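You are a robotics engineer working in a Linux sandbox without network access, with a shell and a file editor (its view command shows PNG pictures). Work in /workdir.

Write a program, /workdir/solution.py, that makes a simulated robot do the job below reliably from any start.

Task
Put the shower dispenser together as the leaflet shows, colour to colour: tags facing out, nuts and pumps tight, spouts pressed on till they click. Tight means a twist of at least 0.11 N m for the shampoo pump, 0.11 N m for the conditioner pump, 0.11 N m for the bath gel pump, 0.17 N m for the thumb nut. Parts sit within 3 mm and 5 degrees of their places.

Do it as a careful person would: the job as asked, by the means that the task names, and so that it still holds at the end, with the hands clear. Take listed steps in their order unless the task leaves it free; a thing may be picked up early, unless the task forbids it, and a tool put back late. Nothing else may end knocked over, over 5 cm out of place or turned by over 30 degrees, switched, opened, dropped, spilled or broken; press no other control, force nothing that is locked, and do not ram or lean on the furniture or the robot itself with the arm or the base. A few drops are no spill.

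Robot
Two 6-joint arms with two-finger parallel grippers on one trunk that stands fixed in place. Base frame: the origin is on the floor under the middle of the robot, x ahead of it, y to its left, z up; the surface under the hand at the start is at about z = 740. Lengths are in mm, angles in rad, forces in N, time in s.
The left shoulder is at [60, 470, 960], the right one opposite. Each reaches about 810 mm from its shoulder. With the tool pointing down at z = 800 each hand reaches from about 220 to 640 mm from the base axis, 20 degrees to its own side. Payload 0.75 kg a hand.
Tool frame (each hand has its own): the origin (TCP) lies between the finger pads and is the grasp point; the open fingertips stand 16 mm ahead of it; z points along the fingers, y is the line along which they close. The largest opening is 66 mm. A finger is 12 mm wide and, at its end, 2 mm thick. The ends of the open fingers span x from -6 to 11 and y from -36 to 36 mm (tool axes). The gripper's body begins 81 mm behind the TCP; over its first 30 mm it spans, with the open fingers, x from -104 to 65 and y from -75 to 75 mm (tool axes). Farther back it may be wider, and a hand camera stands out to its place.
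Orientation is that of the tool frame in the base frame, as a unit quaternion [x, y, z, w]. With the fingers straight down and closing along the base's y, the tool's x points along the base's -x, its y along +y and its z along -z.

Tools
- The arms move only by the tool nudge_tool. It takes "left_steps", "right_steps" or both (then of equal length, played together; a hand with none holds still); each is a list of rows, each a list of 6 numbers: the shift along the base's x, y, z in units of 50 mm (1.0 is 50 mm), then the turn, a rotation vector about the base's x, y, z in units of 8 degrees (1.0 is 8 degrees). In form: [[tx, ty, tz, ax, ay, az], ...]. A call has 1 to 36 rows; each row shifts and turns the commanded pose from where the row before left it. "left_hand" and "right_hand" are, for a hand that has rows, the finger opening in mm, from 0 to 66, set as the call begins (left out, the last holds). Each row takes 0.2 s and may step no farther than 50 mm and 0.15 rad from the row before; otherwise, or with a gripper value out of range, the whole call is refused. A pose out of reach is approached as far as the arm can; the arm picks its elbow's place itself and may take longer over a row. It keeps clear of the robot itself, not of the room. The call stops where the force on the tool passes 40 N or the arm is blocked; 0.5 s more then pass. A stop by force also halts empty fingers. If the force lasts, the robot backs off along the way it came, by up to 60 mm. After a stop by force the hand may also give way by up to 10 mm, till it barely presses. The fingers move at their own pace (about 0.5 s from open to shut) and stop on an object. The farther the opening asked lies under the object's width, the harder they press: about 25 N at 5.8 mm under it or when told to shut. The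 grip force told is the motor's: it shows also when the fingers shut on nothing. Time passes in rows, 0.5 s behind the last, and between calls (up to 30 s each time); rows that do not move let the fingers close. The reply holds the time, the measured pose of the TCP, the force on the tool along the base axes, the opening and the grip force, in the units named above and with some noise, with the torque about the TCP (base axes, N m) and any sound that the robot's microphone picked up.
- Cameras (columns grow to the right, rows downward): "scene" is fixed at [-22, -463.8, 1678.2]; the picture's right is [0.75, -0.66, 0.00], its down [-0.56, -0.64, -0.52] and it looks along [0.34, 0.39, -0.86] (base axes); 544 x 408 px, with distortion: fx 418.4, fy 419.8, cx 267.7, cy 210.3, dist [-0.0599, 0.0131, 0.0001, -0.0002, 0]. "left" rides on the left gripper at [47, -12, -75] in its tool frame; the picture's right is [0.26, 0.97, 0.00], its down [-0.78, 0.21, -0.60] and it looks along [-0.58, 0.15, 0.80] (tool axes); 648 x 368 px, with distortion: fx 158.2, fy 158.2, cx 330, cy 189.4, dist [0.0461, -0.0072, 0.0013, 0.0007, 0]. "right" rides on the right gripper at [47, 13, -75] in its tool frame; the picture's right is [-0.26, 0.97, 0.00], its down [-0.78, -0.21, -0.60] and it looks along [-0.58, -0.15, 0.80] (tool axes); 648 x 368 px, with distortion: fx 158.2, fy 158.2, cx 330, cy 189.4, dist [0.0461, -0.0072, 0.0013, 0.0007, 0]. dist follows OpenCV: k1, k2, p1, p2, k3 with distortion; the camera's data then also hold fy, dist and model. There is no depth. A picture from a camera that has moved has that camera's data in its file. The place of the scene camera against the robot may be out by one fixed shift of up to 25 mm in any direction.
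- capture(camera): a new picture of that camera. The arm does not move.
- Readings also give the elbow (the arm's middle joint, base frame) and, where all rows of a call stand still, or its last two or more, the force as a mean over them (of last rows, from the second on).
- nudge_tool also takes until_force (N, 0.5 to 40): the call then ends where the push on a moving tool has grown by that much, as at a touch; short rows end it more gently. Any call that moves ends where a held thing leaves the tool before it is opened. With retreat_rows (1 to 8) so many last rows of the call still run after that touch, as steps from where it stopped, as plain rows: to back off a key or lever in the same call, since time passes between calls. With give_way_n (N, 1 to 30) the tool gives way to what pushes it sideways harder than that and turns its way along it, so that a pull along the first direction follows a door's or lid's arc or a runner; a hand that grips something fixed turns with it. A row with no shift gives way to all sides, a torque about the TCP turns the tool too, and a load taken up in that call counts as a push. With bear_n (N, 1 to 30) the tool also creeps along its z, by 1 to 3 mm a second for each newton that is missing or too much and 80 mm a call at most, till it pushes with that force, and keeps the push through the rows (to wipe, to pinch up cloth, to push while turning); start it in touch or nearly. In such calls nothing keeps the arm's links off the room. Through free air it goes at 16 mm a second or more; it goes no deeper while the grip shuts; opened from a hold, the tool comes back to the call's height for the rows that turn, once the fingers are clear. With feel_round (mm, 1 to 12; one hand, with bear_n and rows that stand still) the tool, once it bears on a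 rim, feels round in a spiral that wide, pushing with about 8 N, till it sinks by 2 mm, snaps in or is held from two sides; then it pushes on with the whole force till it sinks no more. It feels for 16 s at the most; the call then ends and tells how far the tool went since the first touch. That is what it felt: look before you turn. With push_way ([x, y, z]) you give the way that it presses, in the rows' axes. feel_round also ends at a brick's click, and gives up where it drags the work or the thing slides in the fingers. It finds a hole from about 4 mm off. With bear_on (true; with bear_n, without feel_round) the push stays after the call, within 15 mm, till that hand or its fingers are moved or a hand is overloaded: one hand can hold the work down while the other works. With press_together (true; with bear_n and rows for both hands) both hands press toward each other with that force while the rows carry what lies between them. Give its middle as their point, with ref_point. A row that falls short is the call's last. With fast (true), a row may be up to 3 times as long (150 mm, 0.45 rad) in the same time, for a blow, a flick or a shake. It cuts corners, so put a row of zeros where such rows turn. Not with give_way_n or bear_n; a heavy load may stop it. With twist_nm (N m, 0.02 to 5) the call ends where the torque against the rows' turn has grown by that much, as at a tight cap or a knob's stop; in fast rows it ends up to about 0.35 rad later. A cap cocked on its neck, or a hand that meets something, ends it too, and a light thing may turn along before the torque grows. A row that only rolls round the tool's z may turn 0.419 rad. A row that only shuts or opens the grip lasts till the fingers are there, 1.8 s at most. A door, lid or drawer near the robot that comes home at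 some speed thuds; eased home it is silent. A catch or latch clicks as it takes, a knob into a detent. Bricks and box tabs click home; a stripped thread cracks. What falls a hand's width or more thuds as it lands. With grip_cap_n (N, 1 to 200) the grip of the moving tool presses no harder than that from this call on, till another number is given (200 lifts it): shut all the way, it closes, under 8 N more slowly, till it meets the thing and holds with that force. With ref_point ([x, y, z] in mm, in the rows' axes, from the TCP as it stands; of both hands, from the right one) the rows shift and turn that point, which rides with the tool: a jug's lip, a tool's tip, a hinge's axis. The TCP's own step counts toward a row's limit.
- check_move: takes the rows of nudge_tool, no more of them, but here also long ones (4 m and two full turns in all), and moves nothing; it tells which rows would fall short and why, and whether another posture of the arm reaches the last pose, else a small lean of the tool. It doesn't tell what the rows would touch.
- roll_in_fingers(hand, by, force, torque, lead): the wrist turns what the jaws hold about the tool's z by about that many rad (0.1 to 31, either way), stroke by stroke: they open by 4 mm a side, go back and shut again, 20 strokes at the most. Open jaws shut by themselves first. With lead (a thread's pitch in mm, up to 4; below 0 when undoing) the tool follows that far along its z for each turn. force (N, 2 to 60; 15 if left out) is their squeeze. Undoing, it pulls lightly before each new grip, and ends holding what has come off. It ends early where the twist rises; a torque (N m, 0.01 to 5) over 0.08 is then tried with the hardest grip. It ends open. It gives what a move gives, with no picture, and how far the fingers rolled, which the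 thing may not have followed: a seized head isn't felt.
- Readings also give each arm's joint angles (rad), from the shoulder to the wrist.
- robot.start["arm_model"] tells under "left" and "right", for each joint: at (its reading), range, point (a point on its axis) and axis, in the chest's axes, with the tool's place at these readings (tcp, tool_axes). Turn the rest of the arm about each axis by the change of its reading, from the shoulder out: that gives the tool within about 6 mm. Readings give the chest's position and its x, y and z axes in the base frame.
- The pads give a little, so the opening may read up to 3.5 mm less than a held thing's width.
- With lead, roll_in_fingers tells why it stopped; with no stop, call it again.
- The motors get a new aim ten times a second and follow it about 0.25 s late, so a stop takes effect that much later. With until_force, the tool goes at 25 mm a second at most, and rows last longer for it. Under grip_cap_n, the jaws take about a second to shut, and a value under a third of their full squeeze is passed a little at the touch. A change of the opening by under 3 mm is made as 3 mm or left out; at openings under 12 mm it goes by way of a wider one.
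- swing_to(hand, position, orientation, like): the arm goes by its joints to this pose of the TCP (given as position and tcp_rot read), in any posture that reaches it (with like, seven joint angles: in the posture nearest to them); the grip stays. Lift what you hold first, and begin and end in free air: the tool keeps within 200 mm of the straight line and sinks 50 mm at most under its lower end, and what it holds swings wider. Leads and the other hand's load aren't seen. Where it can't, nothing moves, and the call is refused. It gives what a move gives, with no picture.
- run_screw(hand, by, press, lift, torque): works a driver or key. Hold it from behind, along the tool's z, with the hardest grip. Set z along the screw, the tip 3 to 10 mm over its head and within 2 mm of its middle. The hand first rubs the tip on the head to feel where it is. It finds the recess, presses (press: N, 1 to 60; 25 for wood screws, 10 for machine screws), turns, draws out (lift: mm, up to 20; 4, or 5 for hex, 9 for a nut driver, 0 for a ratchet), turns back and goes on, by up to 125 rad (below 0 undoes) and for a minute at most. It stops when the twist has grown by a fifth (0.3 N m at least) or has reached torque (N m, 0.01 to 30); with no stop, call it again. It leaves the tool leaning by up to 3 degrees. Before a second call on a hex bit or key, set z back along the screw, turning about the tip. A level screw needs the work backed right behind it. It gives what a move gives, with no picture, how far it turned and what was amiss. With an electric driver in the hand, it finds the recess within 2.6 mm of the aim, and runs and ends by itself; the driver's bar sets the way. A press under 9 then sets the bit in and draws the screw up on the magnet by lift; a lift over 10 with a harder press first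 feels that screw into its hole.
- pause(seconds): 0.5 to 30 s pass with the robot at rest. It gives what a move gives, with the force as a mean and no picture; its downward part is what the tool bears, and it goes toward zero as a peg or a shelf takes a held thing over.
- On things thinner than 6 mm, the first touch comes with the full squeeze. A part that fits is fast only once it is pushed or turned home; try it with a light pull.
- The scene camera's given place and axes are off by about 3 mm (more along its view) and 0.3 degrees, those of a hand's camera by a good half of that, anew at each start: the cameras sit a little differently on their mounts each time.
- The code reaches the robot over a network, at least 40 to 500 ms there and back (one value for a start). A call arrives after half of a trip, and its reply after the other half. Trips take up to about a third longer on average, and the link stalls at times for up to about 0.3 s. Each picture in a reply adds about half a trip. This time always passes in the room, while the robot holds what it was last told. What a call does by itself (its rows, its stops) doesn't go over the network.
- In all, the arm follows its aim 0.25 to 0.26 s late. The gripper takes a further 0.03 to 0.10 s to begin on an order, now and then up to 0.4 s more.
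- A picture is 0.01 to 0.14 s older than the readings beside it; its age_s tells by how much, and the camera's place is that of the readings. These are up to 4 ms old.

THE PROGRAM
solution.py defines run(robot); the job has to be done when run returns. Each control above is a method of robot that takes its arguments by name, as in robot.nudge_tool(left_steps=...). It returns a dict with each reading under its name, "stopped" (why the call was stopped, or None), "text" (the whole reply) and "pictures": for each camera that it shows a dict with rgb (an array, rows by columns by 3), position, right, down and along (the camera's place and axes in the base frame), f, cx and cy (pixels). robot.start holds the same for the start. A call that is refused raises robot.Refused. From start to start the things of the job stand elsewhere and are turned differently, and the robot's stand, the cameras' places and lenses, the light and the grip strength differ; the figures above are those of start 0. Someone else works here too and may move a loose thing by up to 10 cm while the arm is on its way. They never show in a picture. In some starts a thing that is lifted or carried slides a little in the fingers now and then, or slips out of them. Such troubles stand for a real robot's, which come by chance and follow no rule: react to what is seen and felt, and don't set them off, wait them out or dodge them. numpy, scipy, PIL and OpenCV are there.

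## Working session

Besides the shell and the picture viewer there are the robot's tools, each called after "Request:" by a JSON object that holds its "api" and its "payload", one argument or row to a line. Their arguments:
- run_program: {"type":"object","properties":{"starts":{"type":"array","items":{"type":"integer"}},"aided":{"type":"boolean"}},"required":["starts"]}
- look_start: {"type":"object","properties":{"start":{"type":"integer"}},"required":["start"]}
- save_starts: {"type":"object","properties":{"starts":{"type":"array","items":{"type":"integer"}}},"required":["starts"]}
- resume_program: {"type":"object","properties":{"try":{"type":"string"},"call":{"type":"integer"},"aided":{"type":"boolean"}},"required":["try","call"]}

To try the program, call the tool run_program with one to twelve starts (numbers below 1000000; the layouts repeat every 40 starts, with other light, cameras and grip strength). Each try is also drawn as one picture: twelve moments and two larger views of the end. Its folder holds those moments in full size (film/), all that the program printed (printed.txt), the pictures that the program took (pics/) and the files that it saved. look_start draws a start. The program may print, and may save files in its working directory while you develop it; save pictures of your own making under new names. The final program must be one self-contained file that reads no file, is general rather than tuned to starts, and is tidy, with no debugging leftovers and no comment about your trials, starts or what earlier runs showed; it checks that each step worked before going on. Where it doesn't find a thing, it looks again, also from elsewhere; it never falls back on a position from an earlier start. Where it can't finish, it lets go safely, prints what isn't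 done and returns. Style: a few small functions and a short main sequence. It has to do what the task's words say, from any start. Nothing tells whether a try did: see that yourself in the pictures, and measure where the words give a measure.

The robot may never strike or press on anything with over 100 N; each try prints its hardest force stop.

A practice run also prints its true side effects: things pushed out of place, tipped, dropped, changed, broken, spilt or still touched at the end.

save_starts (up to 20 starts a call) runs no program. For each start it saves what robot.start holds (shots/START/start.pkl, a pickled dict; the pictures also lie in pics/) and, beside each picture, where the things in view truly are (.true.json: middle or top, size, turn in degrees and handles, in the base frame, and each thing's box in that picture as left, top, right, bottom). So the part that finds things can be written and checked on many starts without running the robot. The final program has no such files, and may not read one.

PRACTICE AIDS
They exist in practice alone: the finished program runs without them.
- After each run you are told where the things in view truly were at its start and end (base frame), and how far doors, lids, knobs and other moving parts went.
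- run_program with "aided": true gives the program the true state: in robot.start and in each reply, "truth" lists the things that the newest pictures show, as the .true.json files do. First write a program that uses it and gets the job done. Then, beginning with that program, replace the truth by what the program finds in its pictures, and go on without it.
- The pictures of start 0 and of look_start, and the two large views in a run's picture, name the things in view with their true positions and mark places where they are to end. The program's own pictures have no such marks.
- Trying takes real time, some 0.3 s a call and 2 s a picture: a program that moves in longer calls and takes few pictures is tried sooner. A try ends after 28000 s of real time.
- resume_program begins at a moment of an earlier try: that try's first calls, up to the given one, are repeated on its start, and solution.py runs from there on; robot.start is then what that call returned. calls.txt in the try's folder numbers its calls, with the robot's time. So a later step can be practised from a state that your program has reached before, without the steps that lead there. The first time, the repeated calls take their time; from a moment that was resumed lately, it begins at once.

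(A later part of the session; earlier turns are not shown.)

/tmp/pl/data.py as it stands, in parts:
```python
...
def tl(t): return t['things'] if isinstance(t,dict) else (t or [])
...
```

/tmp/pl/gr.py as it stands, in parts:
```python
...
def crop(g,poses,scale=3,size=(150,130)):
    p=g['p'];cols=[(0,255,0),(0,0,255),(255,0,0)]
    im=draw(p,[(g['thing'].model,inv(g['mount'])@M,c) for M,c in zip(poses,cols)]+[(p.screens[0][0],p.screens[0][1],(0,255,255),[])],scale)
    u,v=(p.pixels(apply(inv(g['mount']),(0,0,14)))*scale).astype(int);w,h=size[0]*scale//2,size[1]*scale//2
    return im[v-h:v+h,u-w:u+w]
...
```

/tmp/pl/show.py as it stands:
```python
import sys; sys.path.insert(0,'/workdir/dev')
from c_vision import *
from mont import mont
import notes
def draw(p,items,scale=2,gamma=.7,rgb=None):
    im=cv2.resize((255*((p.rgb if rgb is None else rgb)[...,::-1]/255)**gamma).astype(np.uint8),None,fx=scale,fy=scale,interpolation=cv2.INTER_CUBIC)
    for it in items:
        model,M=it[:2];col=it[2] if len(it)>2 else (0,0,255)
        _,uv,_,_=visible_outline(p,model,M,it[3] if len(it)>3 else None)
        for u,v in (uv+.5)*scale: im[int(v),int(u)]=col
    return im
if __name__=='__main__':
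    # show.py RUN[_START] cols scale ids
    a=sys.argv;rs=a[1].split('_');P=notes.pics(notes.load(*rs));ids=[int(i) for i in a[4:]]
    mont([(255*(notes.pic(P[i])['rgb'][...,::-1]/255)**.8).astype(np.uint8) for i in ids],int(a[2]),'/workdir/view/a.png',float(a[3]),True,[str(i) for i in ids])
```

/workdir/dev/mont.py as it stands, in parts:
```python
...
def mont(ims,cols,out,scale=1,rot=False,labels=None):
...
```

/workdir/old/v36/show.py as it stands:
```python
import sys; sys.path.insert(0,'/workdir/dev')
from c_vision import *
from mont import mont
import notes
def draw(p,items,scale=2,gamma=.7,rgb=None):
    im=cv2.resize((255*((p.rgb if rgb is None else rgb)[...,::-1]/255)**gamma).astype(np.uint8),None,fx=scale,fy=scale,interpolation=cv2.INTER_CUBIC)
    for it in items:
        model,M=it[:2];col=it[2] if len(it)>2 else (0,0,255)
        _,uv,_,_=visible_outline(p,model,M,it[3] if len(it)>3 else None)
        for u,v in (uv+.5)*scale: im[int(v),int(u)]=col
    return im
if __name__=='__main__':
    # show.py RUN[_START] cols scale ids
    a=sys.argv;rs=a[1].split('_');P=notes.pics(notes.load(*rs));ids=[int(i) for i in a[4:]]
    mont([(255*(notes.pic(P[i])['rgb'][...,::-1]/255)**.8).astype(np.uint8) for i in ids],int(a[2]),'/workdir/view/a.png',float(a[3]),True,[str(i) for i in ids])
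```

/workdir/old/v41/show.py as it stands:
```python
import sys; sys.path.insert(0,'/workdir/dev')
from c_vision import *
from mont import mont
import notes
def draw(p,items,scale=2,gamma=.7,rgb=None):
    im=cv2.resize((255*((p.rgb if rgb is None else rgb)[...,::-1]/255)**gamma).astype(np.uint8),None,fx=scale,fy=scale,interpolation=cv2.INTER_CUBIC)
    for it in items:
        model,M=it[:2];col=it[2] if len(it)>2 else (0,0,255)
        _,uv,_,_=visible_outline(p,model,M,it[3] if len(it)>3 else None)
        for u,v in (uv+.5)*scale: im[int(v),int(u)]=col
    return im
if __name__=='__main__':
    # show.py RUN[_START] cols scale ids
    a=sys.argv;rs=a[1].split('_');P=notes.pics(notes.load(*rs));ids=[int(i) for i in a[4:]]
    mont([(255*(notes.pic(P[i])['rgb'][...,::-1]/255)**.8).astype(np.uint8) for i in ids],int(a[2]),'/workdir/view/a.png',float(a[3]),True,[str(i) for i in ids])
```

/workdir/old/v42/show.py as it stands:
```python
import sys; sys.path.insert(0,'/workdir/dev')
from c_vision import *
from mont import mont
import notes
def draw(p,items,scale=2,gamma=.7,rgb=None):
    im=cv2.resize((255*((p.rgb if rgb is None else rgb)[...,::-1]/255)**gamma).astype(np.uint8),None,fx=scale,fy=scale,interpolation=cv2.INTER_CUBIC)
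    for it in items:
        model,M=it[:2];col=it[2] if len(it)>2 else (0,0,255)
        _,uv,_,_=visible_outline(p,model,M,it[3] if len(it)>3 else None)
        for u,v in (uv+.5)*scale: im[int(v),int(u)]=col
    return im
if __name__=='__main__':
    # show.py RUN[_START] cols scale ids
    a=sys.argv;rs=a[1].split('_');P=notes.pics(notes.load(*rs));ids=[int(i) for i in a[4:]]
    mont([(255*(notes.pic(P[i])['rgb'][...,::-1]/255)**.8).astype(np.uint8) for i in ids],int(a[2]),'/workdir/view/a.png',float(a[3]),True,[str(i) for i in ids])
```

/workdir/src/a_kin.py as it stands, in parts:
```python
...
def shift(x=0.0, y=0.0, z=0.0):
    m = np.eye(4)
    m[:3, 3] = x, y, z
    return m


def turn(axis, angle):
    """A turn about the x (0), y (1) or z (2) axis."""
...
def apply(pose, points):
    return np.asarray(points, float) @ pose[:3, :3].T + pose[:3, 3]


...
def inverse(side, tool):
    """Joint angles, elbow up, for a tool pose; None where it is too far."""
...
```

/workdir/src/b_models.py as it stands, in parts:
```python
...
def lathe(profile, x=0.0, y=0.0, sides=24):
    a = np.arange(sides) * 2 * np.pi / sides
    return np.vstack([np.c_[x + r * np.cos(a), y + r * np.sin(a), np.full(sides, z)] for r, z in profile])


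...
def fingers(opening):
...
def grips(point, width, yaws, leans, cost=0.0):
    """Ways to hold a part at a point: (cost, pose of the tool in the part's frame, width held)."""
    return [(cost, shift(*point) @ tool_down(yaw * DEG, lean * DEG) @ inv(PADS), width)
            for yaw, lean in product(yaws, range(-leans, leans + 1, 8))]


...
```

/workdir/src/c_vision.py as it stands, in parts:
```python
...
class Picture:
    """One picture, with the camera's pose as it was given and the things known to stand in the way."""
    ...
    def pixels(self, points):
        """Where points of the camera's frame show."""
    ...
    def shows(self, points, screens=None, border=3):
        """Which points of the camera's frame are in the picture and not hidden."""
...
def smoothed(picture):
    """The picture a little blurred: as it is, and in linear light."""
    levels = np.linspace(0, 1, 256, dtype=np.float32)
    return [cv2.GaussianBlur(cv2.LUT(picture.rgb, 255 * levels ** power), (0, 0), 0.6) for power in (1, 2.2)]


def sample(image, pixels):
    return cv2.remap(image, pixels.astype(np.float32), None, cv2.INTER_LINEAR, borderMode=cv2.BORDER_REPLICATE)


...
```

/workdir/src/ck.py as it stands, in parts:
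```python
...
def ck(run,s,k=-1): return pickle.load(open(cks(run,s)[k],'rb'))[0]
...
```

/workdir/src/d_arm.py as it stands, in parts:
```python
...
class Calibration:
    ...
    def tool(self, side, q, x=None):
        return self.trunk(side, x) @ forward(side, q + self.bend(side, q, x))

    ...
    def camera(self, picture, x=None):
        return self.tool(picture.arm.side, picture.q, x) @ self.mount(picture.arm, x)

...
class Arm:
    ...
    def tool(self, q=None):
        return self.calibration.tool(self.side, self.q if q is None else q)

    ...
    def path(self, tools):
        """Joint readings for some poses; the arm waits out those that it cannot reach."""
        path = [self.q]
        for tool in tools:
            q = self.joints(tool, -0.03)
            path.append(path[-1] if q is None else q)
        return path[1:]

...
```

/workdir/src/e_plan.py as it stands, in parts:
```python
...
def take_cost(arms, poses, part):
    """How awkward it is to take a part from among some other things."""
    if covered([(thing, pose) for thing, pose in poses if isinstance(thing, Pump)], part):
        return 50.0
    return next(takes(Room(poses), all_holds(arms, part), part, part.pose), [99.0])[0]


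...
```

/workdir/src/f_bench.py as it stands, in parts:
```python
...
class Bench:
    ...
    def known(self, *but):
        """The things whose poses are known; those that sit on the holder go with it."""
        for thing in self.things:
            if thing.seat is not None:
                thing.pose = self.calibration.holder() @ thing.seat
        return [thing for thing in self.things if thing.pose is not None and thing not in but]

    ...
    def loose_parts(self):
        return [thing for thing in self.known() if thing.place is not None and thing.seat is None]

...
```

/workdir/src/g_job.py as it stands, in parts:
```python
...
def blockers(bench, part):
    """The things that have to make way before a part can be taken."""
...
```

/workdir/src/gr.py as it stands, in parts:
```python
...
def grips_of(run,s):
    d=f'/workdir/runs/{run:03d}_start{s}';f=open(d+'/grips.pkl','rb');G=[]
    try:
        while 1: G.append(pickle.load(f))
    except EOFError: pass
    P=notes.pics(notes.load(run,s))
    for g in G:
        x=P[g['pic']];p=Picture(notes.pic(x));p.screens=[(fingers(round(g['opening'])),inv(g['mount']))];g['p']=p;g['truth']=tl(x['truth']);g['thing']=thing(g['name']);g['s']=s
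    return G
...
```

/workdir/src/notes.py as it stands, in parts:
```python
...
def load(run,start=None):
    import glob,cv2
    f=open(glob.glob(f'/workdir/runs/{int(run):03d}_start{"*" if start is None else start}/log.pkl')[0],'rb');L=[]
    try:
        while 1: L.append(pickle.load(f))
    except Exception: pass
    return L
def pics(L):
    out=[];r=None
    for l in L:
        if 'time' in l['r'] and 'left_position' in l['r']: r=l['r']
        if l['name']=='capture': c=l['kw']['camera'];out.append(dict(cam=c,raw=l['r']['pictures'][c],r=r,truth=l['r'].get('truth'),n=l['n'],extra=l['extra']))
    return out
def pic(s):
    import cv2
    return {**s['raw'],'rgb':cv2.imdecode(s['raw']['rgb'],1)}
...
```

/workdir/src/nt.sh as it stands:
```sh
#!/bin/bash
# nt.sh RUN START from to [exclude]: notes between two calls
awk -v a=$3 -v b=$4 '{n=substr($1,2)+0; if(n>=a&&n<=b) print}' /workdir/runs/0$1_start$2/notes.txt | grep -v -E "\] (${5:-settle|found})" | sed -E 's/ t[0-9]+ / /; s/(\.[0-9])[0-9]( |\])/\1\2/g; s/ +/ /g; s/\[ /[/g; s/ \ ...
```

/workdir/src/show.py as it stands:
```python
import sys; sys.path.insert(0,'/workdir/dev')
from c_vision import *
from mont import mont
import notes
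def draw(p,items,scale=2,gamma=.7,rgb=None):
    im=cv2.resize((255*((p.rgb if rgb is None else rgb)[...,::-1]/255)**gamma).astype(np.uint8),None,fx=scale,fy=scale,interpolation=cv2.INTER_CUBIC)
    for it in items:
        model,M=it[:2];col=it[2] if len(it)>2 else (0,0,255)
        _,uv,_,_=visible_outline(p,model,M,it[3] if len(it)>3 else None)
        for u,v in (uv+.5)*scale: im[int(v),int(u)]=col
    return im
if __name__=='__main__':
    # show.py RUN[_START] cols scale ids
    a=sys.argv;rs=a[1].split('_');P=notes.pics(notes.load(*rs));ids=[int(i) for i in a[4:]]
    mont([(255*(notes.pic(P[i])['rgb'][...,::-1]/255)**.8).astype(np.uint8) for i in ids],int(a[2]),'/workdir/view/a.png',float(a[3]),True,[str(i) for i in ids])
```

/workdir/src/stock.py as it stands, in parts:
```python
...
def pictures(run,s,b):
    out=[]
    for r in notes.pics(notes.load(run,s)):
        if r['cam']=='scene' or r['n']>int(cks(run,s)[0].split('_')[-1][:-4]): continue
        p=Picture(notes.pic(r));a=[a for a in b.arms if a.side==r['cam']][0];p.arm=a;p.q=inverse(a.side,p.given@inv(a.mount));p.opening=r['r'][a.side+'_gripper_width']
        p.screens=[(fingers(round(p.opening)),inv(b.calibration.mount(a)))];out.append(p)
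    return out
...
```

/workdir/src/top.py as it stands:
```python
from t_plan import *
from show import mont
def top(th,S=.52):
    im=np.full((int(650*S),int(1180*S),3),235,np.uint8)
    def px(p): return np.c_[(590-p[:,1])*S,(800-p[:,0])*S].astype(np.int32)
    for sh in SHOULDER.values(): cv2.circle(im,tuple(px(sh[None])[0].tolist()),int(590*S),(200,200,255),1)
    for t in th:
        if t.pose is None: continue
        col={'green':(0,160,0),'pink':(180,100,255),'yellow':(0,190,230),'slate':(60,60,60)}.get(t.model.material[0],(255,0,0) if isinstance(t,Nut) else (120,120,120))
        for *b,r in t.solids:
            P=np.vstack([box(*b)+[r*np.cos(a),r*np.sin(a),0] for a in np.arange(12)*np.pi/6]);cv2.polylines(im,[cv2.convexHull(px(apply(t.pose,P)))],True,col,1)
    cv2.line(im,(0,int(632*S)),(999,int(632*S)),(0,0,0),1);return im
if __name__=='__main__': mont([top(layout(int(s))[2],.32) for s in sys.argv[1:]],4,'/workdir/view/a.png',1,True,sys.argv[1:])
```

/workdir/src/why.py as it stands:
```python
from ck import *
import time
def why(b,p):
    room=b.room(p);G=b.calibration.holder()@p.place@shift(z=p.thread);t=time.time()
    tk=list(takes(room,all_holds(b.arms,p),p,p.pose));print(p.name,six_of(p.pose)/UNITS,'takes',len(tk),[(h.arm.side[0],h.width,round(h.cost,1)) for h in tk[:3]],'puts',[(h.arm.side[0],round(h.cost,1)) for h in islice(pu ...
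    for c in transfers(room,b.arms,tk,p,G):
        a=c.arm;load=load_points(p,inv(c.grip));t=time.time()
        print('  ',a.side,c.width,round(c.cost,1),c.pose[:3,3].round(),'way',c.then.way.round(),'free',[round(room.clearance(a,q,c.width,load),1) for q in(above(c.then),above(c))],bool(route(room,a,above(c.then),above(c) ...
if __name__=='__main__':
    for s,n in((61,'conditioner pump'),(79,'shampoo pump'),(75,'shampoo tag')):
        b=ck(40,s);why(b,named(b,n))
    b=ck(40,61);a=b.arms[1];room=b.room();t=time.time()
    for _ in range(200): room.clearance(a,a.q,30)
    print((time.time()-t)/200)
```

View /workdir/view/a.png

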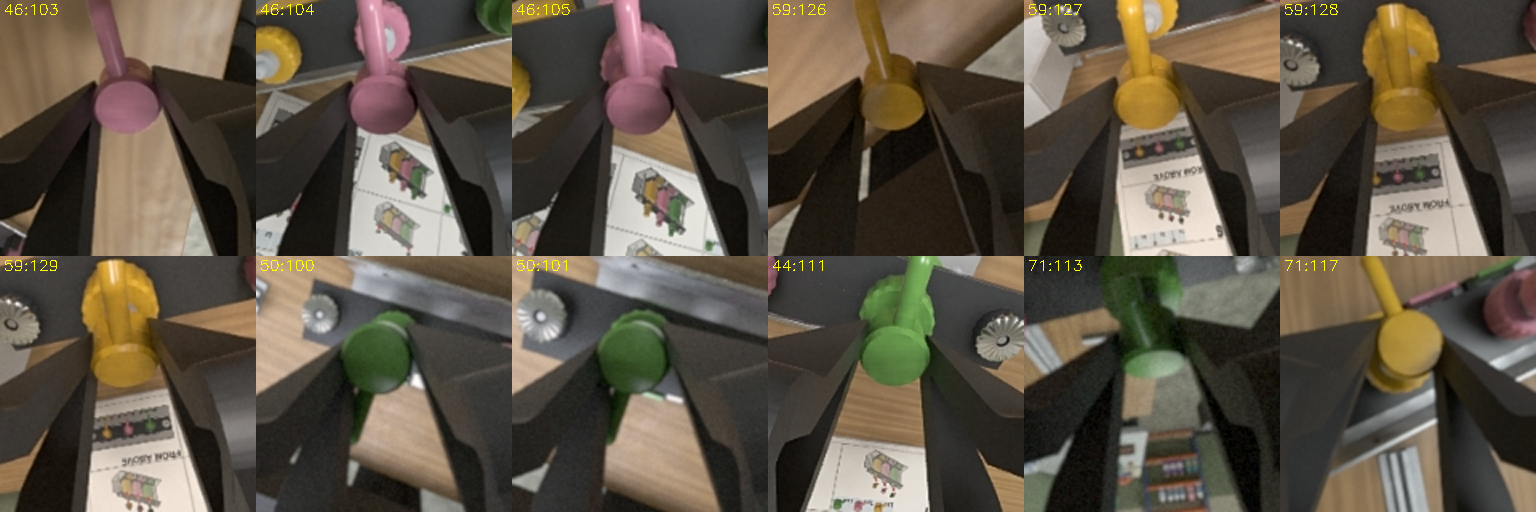

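```bash
cd /workdir; cp -r src old/v43; cd old/v43; export OMP_NUM_THREADS=1 OPENBLAS_NUM_THREADS=1; (python3 replay.py 43 44 46 47 53 > /tmp/rpA 2>&1 &); (python3 replay.py 43 50 59 71 51 > /tmp/rpB 2>&1 &); cd /workdir/src; grep "=====" ../runs/043_start51/notes.txt | tail -2; ./nt.sh 43 51 335 385 "found|learn" | head -32; echo; ./nt.sh 43 53 695 792 "found|learn|settle" | cut -c1-110
```

```text
[256 t438 p58] ===== thumb nut real 470
[332 t582 p66] ===== thumb nut real 598
[335 p67] locate thumb nut 0.9 74 [0.2 1.4 0.6 -0.1 -0.0 -0.] TRUE [2. 0.5 -1.5] yaw -31 tilt 0
[339 p67] settle 2 [-0.1 -0.8 1.1 -0.2 0.0 0.2]
[340 p67] grasp 24 23.2 27.2 [0.2 0.4 0.2 -0.0 -0.0 0.5]
[342 p68] in hand thumb nut 0.5 41 [-0.1 -0.0 0.0 -0.0 0. 0.1]
[344 p69] in hand thumb nut 0.4 29 [0.2 -0.0 0.0 0.0 0.0 -0.0]
[344 p69] hover TRUE [0.9 3.5 -2.4] yaw -23 tilt 8
[348 p69] settle 3 [-0.3 -0.1 0.5 0.1 -0.0 -0.0]
[350 p69] sink [0. -0.0 7.7 -0.3 -0.1 0.2]
[353 p69] settle 1 [-0.2 -0.3 -0.1 -0.0 0.2 -0.2]
[355 p69] sink [1.4 0.7 3.8 0.0 -0.3 -0.1]
[356 p69] raked 0.7 [2.9 0.2 2.9 0.0 -0.1 0.0]
[357 p69] sink [3.3 -0.1 2.4 -0.0 -0.6 -0.1]
[359 p69] placed TRUE [-1.4 9.8 0.5] yaw -24 tilt 41
[360 p70] seat thumb nut 0.3 27 [0.6 0.6 1.0 -0.1 0.0 -0.] TRUE [-1.4 9.8 0.5] yaw -24 tilt 41
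[362 p71] seat thumb nut 0.4 27 [0.4 -0.0 2.1 -0.0 0.0 -0.] TRUE [-1.4 9.8 0.5] yaw -24 tilt 41
[362 p71] screw left 0.0 5.50
[366 p72] settle 0 [-0.5 -1.2 -2.5 0.4 0.0 0.0]
[367 p72] TROUBLE the thumb nut is not between the fingers
[372 p74] seat thumb nut 0.0 0 [0. 0. 0. 0. 0. 0.] TRUE [-5.5 8. 1.9] yaw 30 tilt 90
[374 p75] seat thumb nut 0.1 7 [-0.0 -0.1 -1.1 0.0 -0.0 -0.] TRUE [-5.5 8. 1.9] yaw 30 tilt 90
[376 p76] seat thumb nut 0.3 26 [-1.4 0.4 4.4 -0.0 -0.1 0.] TRUE [-5.5 8. 1.9] yaw 30 tilt 90
[378 p77] seat thumb nut 0.3 25 [-0. -0.1 0.0 0.1 0.0 0.] TRUE [-5.5 8. 1.9] yaw 30 tilt 90
[378 p77] TROUBLE the thumb nut does not sit right
[384 p79] chose thumb nut left 2.8 24 [415.1 177.4 873.5] 16.0 0

[695 p101] ===== conditioner spout real 1134
[695 p101] chose conditioner spout right 3.5 24 [391.6 93.0 898.] 32.0 0
[698 p102] locate conditioner spout 0.8 84 [-1.8 -0.2 0.2 -0.0 -0.0 -0.8] TRUE [-1.3 2.4 0.1] yaw 1 tilt 0
[705 p102] grasp 24 22.7 33.4 [4.8 -2.7 0.9 1.0 0.7 0.3]
[707 p103] in hand conditioner spout 0.7 83 [2.2 0.5 0.1 -0.2 -0.0 1.1]
[710 p104] in hand conditioner spout 0.6 79 [0.2 -0.0 -0.1 -0.5 0. 1.0]
[710 p104] hover TRUE [1.1 -0.7 -2.] yaw -0 tilt 3
[717 p104] sink [0.5 1.0 11.4 1.3 0.2 1.0]
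[718 p104] raked 0.7 [2.7 2.1 7.8 0.9 0.9 0.9]
[719 p104] sink [0.9 3.3 9.7 1.7 0.3 1.]
[720 p104] raked 1 [3.4 2.6 7.5 1.0 1.2 0.7]
[721 p104] sink [2.4 2.3 10.1 2.0 0.0 0.8]
[722 p104] raked 1.3 [4.2 5.0 9.2 1.2 1.0 0.7]
[723 p104] sink [2.2 1.7 10.5 1.9 -0.0 0.5]
[724 p104] raked 0.7 [4.0 1.5 10.1 1.1 0.9 0.6]
[725 p104] sink [3.6 1.2 10.9 1.9 0.3 0.5]
[726 p104] raked 1.7 [6.2 6.1 9.6 1.5 0.9 0.6]
[727 p104] sink [3.3 3. 10.6 2.0 0.1 0.4]
[727 p104] TROUBLE the conditioner spout does not go in
[728 p104] chose conditioner spout right 1.5 24.0 [391.6 93.9 898.] 32.0 0
[730 p105] in hand conditioner spout 0.5 56 [-0.2 0.1 -0.0 -0.8 -0.0 2.1]
[730 p105] hover TRUE [0.9 1.9 -4.2] yaw 1 tilt 15
[737 p105] sink [0.7 0.4 11.1 0.5 0.2 0.8]
[738 p105] raked 0.7 [6.2 -0.8 11.5 0.5 0.6 0.5]
[739 p105] sink [4.0 1.4 11.1 1.0 -0.0 0.4]
[740 p105] raked 1 [7.5 0.9 11.0 0.7 0.6 0.3]
[741 p105] sink [2.9 1.3 11.5 1.4 0.1 0.2]
[742 p105] raked 1.3 [7.8 1.2 11.7 0.7 0.5 0.5]
[743 p105] sink [3.1 0.6 11.2 1.4 0.1 0.4]
[744 p105] raked 0.7 [5.7 0.0 11.1 0.7 0.7 0.3]
[745 p105] sink [2.5 1.0 10.9 1.1 -0.2 0.4]
[746 p105] raked 1.7 [7.9 2.0 10.8 0.7 0.5 0.1]
[747 p105] sink [3.1 0.7 11.3 1.2 -0.1 0.3]
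[747 p105] TROUBLE the conditioner spout does not go in
[748 p105] chose conditioner spout right 1.6 23.8 [391.6 94.0 898.] 32.0 0
[750 p106] in hand conditioner spout 0.4 49 [0.1 -0.1 -0.0 -0.1 0. 0.1]
[750 p106] hover TRUE [1.2 2.3 -4.5] yaw 3 tilt 20
[757 p106] sink [-1.3 0.0 16.6 0.5 -0.2 0.5]
[758 p106] raked 0.7 [5.0 -1. 18.3 0.4 0.3 0.3]
[761 p106] sink [-0.0 0.1 11.4 0.9 -0.1 0.5]
[762 p106] raked 1 [4.7 -1.9 12.7 0.4 0.5 0.2]
[763 p106] sink [1.1 -1.8 12.6 0.9 -0.0 0.2]
[764 p106] raked 1.3 [5.6 -0.7 14.8 0.3 0.4 0.1]
[766 p106] sink [-0.2 1.6 10.7 1.0 -0.1 0.5]
[767 p106] raked 0.7 [4. -2.5 12.7 0.4 0.4 0.3]
[768 p106] sink [-0.1 -1.8 11.9 0.8 -0.0 0.2]
[769 p106] raked 1.7 [7.1 1.9 12.6 0.2 0.4 0.3]
[770 p106] sink [1.1 -0.7 12.0 0.9 -0.4 0.8]
[770 p106] TROUBLE the conditioner spout does not go in
[771 p106] chose conditioner spout right 1.7 23.8 [391.7 94.1 898.] 32.0 0
[773 p107] in hand conditioner spout 0.4 46 [0.2 0. 0.0 -0.0 -0.0 0.2]
[773 p107] hover TRUE [0.5 2.3 -4.9] yaw 2 tilt 21
[780 p107] sink [-0.8 1.0 10.4 0.2 -0.1 0.6]
[781 p107] raked 0.7 [2.4 1.8 8.0 0.5 0.3 0.6]
[783 p107] sink [-0.5 2.0 4.6 0.6 -0.1 0.6]
[784 p108] in hand conditioner spout 0.3 36 [-0.0 -0. 0.0 -0.2 -0.0 0.5]
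[784 p108] yaw -0.63
[785 p108] press 9 [-0.5 -0.0 0.5 0.8 0.5 0.7] [5.8, 5.5, 15.5] 
[786 p108] press 13 [-0.7 -1.5 0.4 0. 0.5 0.6] [-2.2, -3.1, 14.7] 
[787 p108] press 17 [-1.3 -2.6 0.8 -0.5 0.4 0.6] [2.7, 4.3, 13.7] 
[788 p108] press 22 [-4.1 -3.7 -3.0 -0.8 0.8 0.7] [7.8, 11.6, 22.4] 
[789 p108] press 28 [-4.0 -3.9 -3.5 -0.9 0.8 1.] [6.3, 10.0, 27.6] 
[790 p108] TROUBLE the conditioner spout does not click
[791 p108] chose conditioner spout right 1.7 22.6 [391.8 94.2 898.] 32.0 0
```

```bash
cd /workdir/src; export OMP_NUM_THREADS=1; cat > crop.py <<'E'
# crop.py RUN name half cols START:ids ...: crops round the true place of a thing (the one nearest to the hand)
from stock import *
from show import mont
run,name,r,cols=int(sys.argv[1]),sys.argv[2],int(sys.argv[3]),int(sys.argv[4]);ims=[];labs=[]
for a in sys.argv[5:]:
    s,ids=a.split(':');P=notes.pics(notes.load(run,s));b=ck(run,s)
    for i in map(int,ids.split(',')):
        p=Picture(notes.pic(P[i]));arm=[x for x in b.arms if x.side==P[i]['cam']][0];p.arm=arm;p.q=inverse(arm.side,p.given@inv(arm.mount));cam=b.calibration.camera(p)
        c=min([t['centre'] for t in tl(P[i]['truth']) if name in t['name']] or [apply(arm.tool(p.q),(0,0,15))],key=lambda c:norm(c-arm.tool(p.q)[:3,3]))
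        uv=p.pixels(apply(inv(cam),np.array([c])))[0];im=cv2.getRectSubPix(p.rgb[...,::-1].copy(),(2*r,2*r),tuple(uv))
        ims.append(cv2.resize((255*(im/255)**.65).astype(np.uint8),(200,200),interpolation=cv2.INTER_CUBIC));labs.append(f'{s}:{i}')
mont(ims,cols,'/workdir/view/a.png',1,True,labs)
E
python3 crop.py 43 nut 42 7 51:67,68,69,70,71,72,75,76,77,79 71:74,78,79,80
```

```text
(no output)
```

View /workdir/view/a.png

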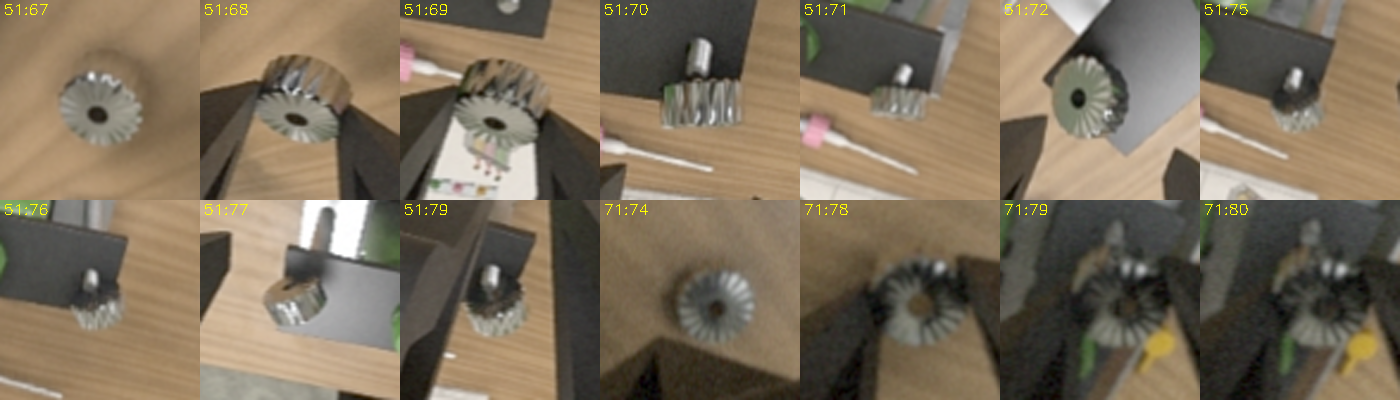

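```bash
cd /workdir/src; cat /tmp/rpA /tmp/rpB; ls ../runs/*/grips.pkl | sed 's#../runs/##;s#/grips.pkl##' | tr '\n' ' '; for d in ../runs/043_*; do awk '/=====/{f=/nut/; if(f) printf "\n%s", substr(FILENAME,18,2)} f&&/chose/{printf " L%d",$(NF-1)} f&&/in hand/{printf " h%.1f",$8} f&&/hover/{s=$0; sub(/.*TRUE /,"",s); sub(/yaw.*tilt/,"t",s); gsub(/ +/," ",s); printf " %s",s} f&&/sink/{s=$0; sub(/.*sink \[ */,"",s); split(s,a," "); printf " (%.0f,%.0f,%.1f)",a[1],a[2],a[3]} f&&/placed/{printf " P t%s",$NF} f&&/TROUBLE/{printf " X"}' $d/notes.txt; done | cut -c1-230
```

```text
036_start40 036_start42 036_start46 036_start48 036_start84 036_start90 043_start50 
41 L8 h0.5 h0.4 [-0.5 0.4 -0.6] t 0 (-0,-0,4.6) (-0,-0,-0.1) P t0
41 X X X X X X
44 L0 h0.7 L0 h0.6 h0.6 [-0.3 0.8 -1.3] t 0 (0,-0,6.3) (-0,0,-0.3) P t0
44 L8 h0.6 h0.7 [ 0.1 0.3 -1.2] t 1 (0,0,6.7) (-0,-0,-0.1) P t0
46 L8 h0.6 h0.3 [-0.1 -1.2 0.5] t 1 (-0,0,4.8) (2,1,3.8) (-1,-0,-0.8) P t0
46 L32 h0.7 h0.4 [-1.6 -0.7 -0.5] t 1 (1,-1,5.6) (0,-1,-0.2) P t0
47 L24 h0.7 h0.2 [-0.5 -0.7 -2.6] t 0 (2,-1,6.6) (0,-0,0.2) P t0
47 L0 h0.3 h0.6 [ 1.4 -1.1 0.1] t 0 (1,0,3.9) (1,0,-1.3) P t0
50 L8 X L16 L16 L16 h0.6 L0 h0.7 h0.5 [-0.3 -0.2 -1.2] t 0 (0,0,5.5) (1,-1,0.3) P t0
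50 L0 h0.8 h0.6 [ 0.5 -1.2 -1.2] t 0 (0,0,6.1) (0,0,-0.1) P t0
51 L0 h0.6 h0.5 [-0. -0.5 -0.6] t 0 (1,2,5.7) (1,1,-0.3) P t0
51 L32 h0.6 h0.4 [ 0.9 3.5 -2.4] t 8 (0,-0,7.7) (1,1,3.8) (3,-0,2.4) P t41 X X L16 X X X X
53 L24 h0.6 h0.5 [ 0.6 -0.3 -0.4] t 0 (0,-2,5.4) (0,-1,4.9) (-0,0,-0.5) P t0 X
53 L13 h0.0 L24 L24 h0.6 h0.5 [-0.1 -1.9 -1.8] t 0 (1,-0,6.2) (1,1,5.3) (0,-0,0.3) P t0
59 L48 h0.5 h0.3 [ 2.2 -1.3 -2.2] t 0 (-0,0,7.0) (1,-1,5.1) (-1,2,-0.4) P t0
59 L32 h0.6 h0.5 [ 1.2 1.9 -0.4] t 1 (-1,2,5.8) (0,0,-0.5) P t0
71 L48 h0.1 h0.2 [ 0.8 1.5 -1.1] t 1 (0,-0,6.4) (-0,-0,4.4) (0,-0,4.7) (1,-3,-0.5) P t0
71 L0 h0.2 X L0 h0.7 h0.5 [-1.5 0.6 0.4] t 0 (-0,1,13.0) (1,-1,-8.1) X L0 h0.4 [-0.3 2.5 -0.6] t 1 (-1,0,5.3) (-0,0,4.8) (1,1,4.8) (-0,-0,-0.2) P t0
```

```bash
cd /workdir/src; export OMP_NUM_THREADS=1; ./nt.sh 43 41 320 328 | head -5; cat > tk.py <<'E'
# tk.py RUN START CALL name: why a part cannot be moved
from why import *
from top import top,mont
run,s,n,name=sys.argv[1:5];b=pickle.load(open(glob.glob(f'/workdir/runs/0{run}_start{s}/?k_{n}.pkl')[0],'rb'))[0]
for p in b.loose_parts():
    if name in p.name: why(b,p);print('blockers',[t.name for t in blockers(b,p)],'alone',take_cost(b.arms,[],p))
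mont([top(b.known(),.7)],1,'/workdir/view/a.png',1,True,[s])
E
python3 tk.py 43 41 325 nut | sed 's/np.float64//g'; python3 tk.py 43 41 325 "conditioner pump" | sed 's/np.float64//g'; grep -n "BASE_MARGIN\|ROBOT_BASE" ../old/*/e_plan.py | head -3; grep -h -o "fall short[^.]*\|would [a-z ]*robot[a-z ]*" -r ../runs/*/notes.txt ../runs/*/printed.txt | sort | uniq -c | head
```

```text
[322 p68] STOPPED stopped in row 10 (right hand): the torque grew by the amount asked
[322 p68] stroke 0.3 True 23.0 [1.7 0.0 0.5 -0. -0.5] [0.09, -0.17, -0.0] 
[324 p69] learn 0.6 663 before [-0.0 1.0 -0. 0.5 -0.2 -0.4] holder [342.8 13.5 97.0]
[324 p69] screwed 6.3 TRUE [-0.3 0.7 -0.5] yaw -125 tilt 0
[325 p69] ===== thumb nut real 621
thumb nut [653.9  206.13 740.06   0.01  -0.    -0.  ] takes 0 [] puts [('l', (0.4)), ('l', (0.4)), ('l', (0.4))] 0.2
blockers [] alone 2.723650874451463
conditioner pump [ 198.88 -298.62  759.55  106.39   43.61  -97.5 ] takes 203 [('r', 4, (6.8)), ('r', 4, (6.8)), ('r', 4, (6.8))] puts [('l', (0.6)), ('l', (0.6)), ('l', (0.6))] 2.3
   right 4 14.2 [505.   1. 762.] way [ 0.  0. 49.] free [(5.3), (30.0)] True True 0.5
   right 4 14.3 [505.  36. 762.] way [ 0.  0. 49.] free [(5.3), (30.0)] True True 0.6
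   right 4 14.3 [470.  36. 762.] way [ 0.  0. 49.] free [(5.3), (30.0)] True True 0.5
   right 4 14.3 [470.   1. 762.] way [ 0.  0. 49.] free [(5.3), (30.0)] True True 0.5
   right 4 14.4 [470. -34. 762.] way [ 0.  0. 49.] free [(5.3), (30.0)] True True 0.4
   right 4 14.5 [505.  71. 762.] way [ 0.  0. 50.] free [(5.3), (30.0)] True True 0.6
blockers [] alone 6.79075856418371
../old/src_v1/e_plan.py:7:ROBOT_BASE = (-300, 168, -650, 650, 0, 833, 0)
../old/src_v1/e_plan.py:31:        placed = [(np.eye(4), ROBOT_BASE)] + [(t.pose, s) for t in things if t.pose is not None for s in t.solids]
../old/v36/e_plan.py:7:ROBOT_BASE = (-300, 168, -650, 650, 0, 833, 0)
      1 fall short': 'row 1 (row 1: the arm is stretched; short by 337
      1 fall short: row 1 (row 1: the arm is stretched; short by 337
      1 fall short: row 14, 15, 16, 17, 18, 19, 20, 21, 22, 23, 24, 25, 26, 27, 28, 29, 30, 31, 32, 33, 34, 35 (row 14: the arm would meet the robot's body; short by 4
      1 fall short: row 15, 16, 17, 18, 19, 20, 21, 22, 23, 24, 25, 26, 27, 28, 29, 30, 31, 32, 33, 34, 35 (row 15: the arm would meet the robot's body; short by 6
      1 fall short: row 18, 19, 20, 21, 22, 23, 24, 25, 26, 27, 28, 29, 30, 31, 32, 33, 34, 35 (row 18: the arm would meet the robot's body; short by 4
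      1 fall short: row 21, 22, 23, 24, 25, 26, 27, 28, 29, 30, 31, 32, 33, 34, 35 (row 21: the arm would meet the robot's body; short by 5
      1 fall short: row 22, 23, 24, 25, 26, 27, 28, 29, 30, 31, 32, 33, 34, 35 (row 22: the arm would meet the robot's body; short by 3
      1 fall short: row 24, 25, 26, 27, 28, 29, 30, 31, 32, 33, 34, 35 (row 24: the arm would meet the robot's body; short by 4
```

```bash
cd /workdir/src; export OMP_NUM_THREADS=1; grep "found thumb" ../runs/043_start41/notes.txt; ./nt.sh 43 41 325 340 | head -4; ./nt.sh 43 59 50 60 "learn" | tail -4; cat > /tmp/w6.py <<'E'
import sys;sys.path.insert(0,'/workdir/src')
from stock import *
from show import mont
b=ck(43,41,0);P=pictures(43,41,b);ims=[]
for c in ([211,-296,746.],[654,206,746.]):
    c=np.array(c);V=[(norm(q:=apply(inv(cam),c[None])),p,p.pixels(q)[0]) for p in P for cam in [b.calibration.camera(p)] if p.shows(apply(inv(cam),c[None]))[0]]
    for d,p,uv in sorted(V,key=itemgetter(0))[:4 if c[0]<300 else 2]:
        r=30;ims.append(cv2.resize((255*(cv2.getRectSubPix(p.rgb[...,::-1].copy(),(2*r,2*r),tuple(uv))/255)**.7).astype(np.uint8),(200,200),interpolation=cv2.INTER_CUBIC))
mont(ims,6,'/workdir/view/a.png',1,True,['']*6)
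E
python3 /tmp/w6.py; cat /tmp/rpA /tmp/rpB
```

```text
[53 t103 p24] found thumb nut [0.54 0.91] [ 313.08 -411.68  741.23   -0.04   -0.     14.32]
[53 t103 p24] found thumb nut [0.26 0.39] [653.9  206.13 740.06   0.01  -0.    -0.  ]
[325 p69] ===== thumb nut real 621
[325 p69] TROUBLE no hand can move the thumb nut
[327 p69] TROUBLE no hand can move the thumb nut
[329 p69] TROUBLE no hand can move the thumb nut
[57 p26] remoteness 44.7 16.87
[57 p26] chose conditioner refill left 4.3 46 [260. 455. 746.5] 0.0 0
[59 p27] locate conditioner refill 0.8 121 [-0.2 -7.6 -0.9 -0.1 -0.0 -11.7] TRUE [-10.8 6.2 -1.2] yaw 86 tilt 0
[59 p27] chose conditioner refill left 4.4 46 [260. 455. 746.5] 0.0 0
44 39
46 35
47 35
Stopped: the conditioner spout does not click. Not done: shampoo spout, conditioner spout, bath gel spout
53 36
50 34
59 43
71 36
Stopped: no hand can move the thumb nut. Not done: thumb nut, shampoo pump, conditioner pump, bath gel pump, shampoo spout, conditioner spout, bath gel spout
51 18
```

View /workdir/view/a.png

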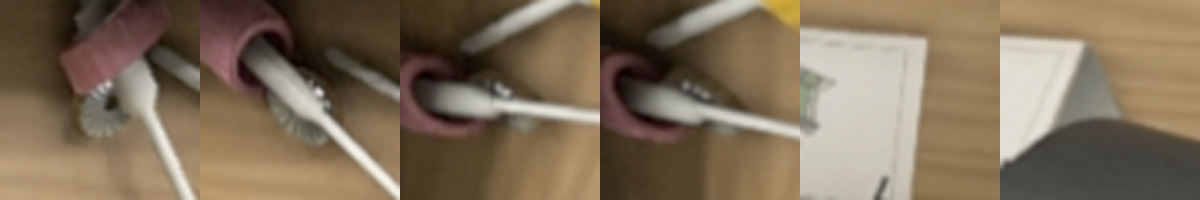

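```bash
cd /workdir/src; export OMP_NUM_THREADS=1; cat > t_nut.py <<'E'
from data import *
from show import mont,draw
import glob
def cases(kind):
    for f in sorted(glob.glob('/workdir/runs/04*/grips.pkl')):
        run,s=f.split('/')[-2].split('_start');P=notes.pics(notes.load(run,s));h=open(f,'rb')
        try:
            while 1:
                o=pickle.load(h)
                if kind in o['name']:
                    p=Picture(notes.pic(P[o['pic']]));p.screens=[(fingers(round(o['opening'])),inv(o['mount']))];o['s']=s
                    T=[t for t in tl(P[o['pic']]['truth']) if t['name']==o['name']];o['t']=min(T,key=lambda t:norm(t['centre']-o['tool'][:3,3])) if T else None
                    yield p,o
        except EOFError: pass
RINGS=lathe([(r,11.6) for r in (2,4.8,7.5,10.3,13.4)],sides=30)
def ring_score(p,poses):
    poses=np.array(poses).transpose(0,2,1)
    c=np.log(sample(smoothed(p)[0],p.pixels(RINGS@poses[:,:3,:3]+poses[:,3:,:3]))+15).reshape(len(poses),5,-1,3)
    c=c*3-2*c.mean(-1,keepdims=True)
    return np.minimum(norm(np.diff(c,axis=1),axis=-1),0.8).mean(2)@[1,-1,-1,1]
def nut_fit(p,o):
    frame,pose=inv(o['mount']),o['prior']
    for sx,sy,sa in((1,.6,.1),(.3,.2,.04)):
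        G=[shift(x*sx,y*sy)@PADS@turn(1,a*sa)@inv(PADS)@pose for x,y,a in product(range(-6,7),(-1,0,1),range(-3,4))]
        sc=ring_score(p,[frame@g for g in G])-[0.3*norm(gap(g,o['prior'])[3:])**2 for g in G];pose=G[sc.argmax()]
    return pose,sc.max()
if __name__=='__main__':
    ims=[];labs=[];M=Nut('n').model
    for p,o in cases('nut'):
        pose,sc=nut_fit(p,o);frame=inv(o['mount']);im=draw(p,[],4,.6)
        for q,col in((o['post'],(0,0,255)),(pose,(0,255,0))):
            for u,v in(p.pixels(apply(frame@q,lathe([(11.9,11.6),(3.4,11.6)],sides=30)))+.5)*4: cv2.circle(im,(int(u),int(v)),0,col,1)
        u,v=(p.pixels(apply(frame@pose,[[0,0,9]]))[0]*4).astype(int);ims.append(cv2.resize(im[v-115:v+115,u-115:u+115],(190,190),interpolation=cv2.INTER_AREA) if 0 else im[v-100:v+100,u-100:u+100]);g=gap(o['prior']@shift(z=11.6),pose@shift(z=11.6))/UNITS
        labs.append(f"{o['s']}:{o['pic']} {sc:.1f} {g[0]:.0f} {g[4]:.0f}/{o['t'] and o['t']['tilt']}")
    mont(ims,8,'/workdir/view/a.png',1,True,labs)
E
python3 t_nut.py
```

```text
(no output)
```

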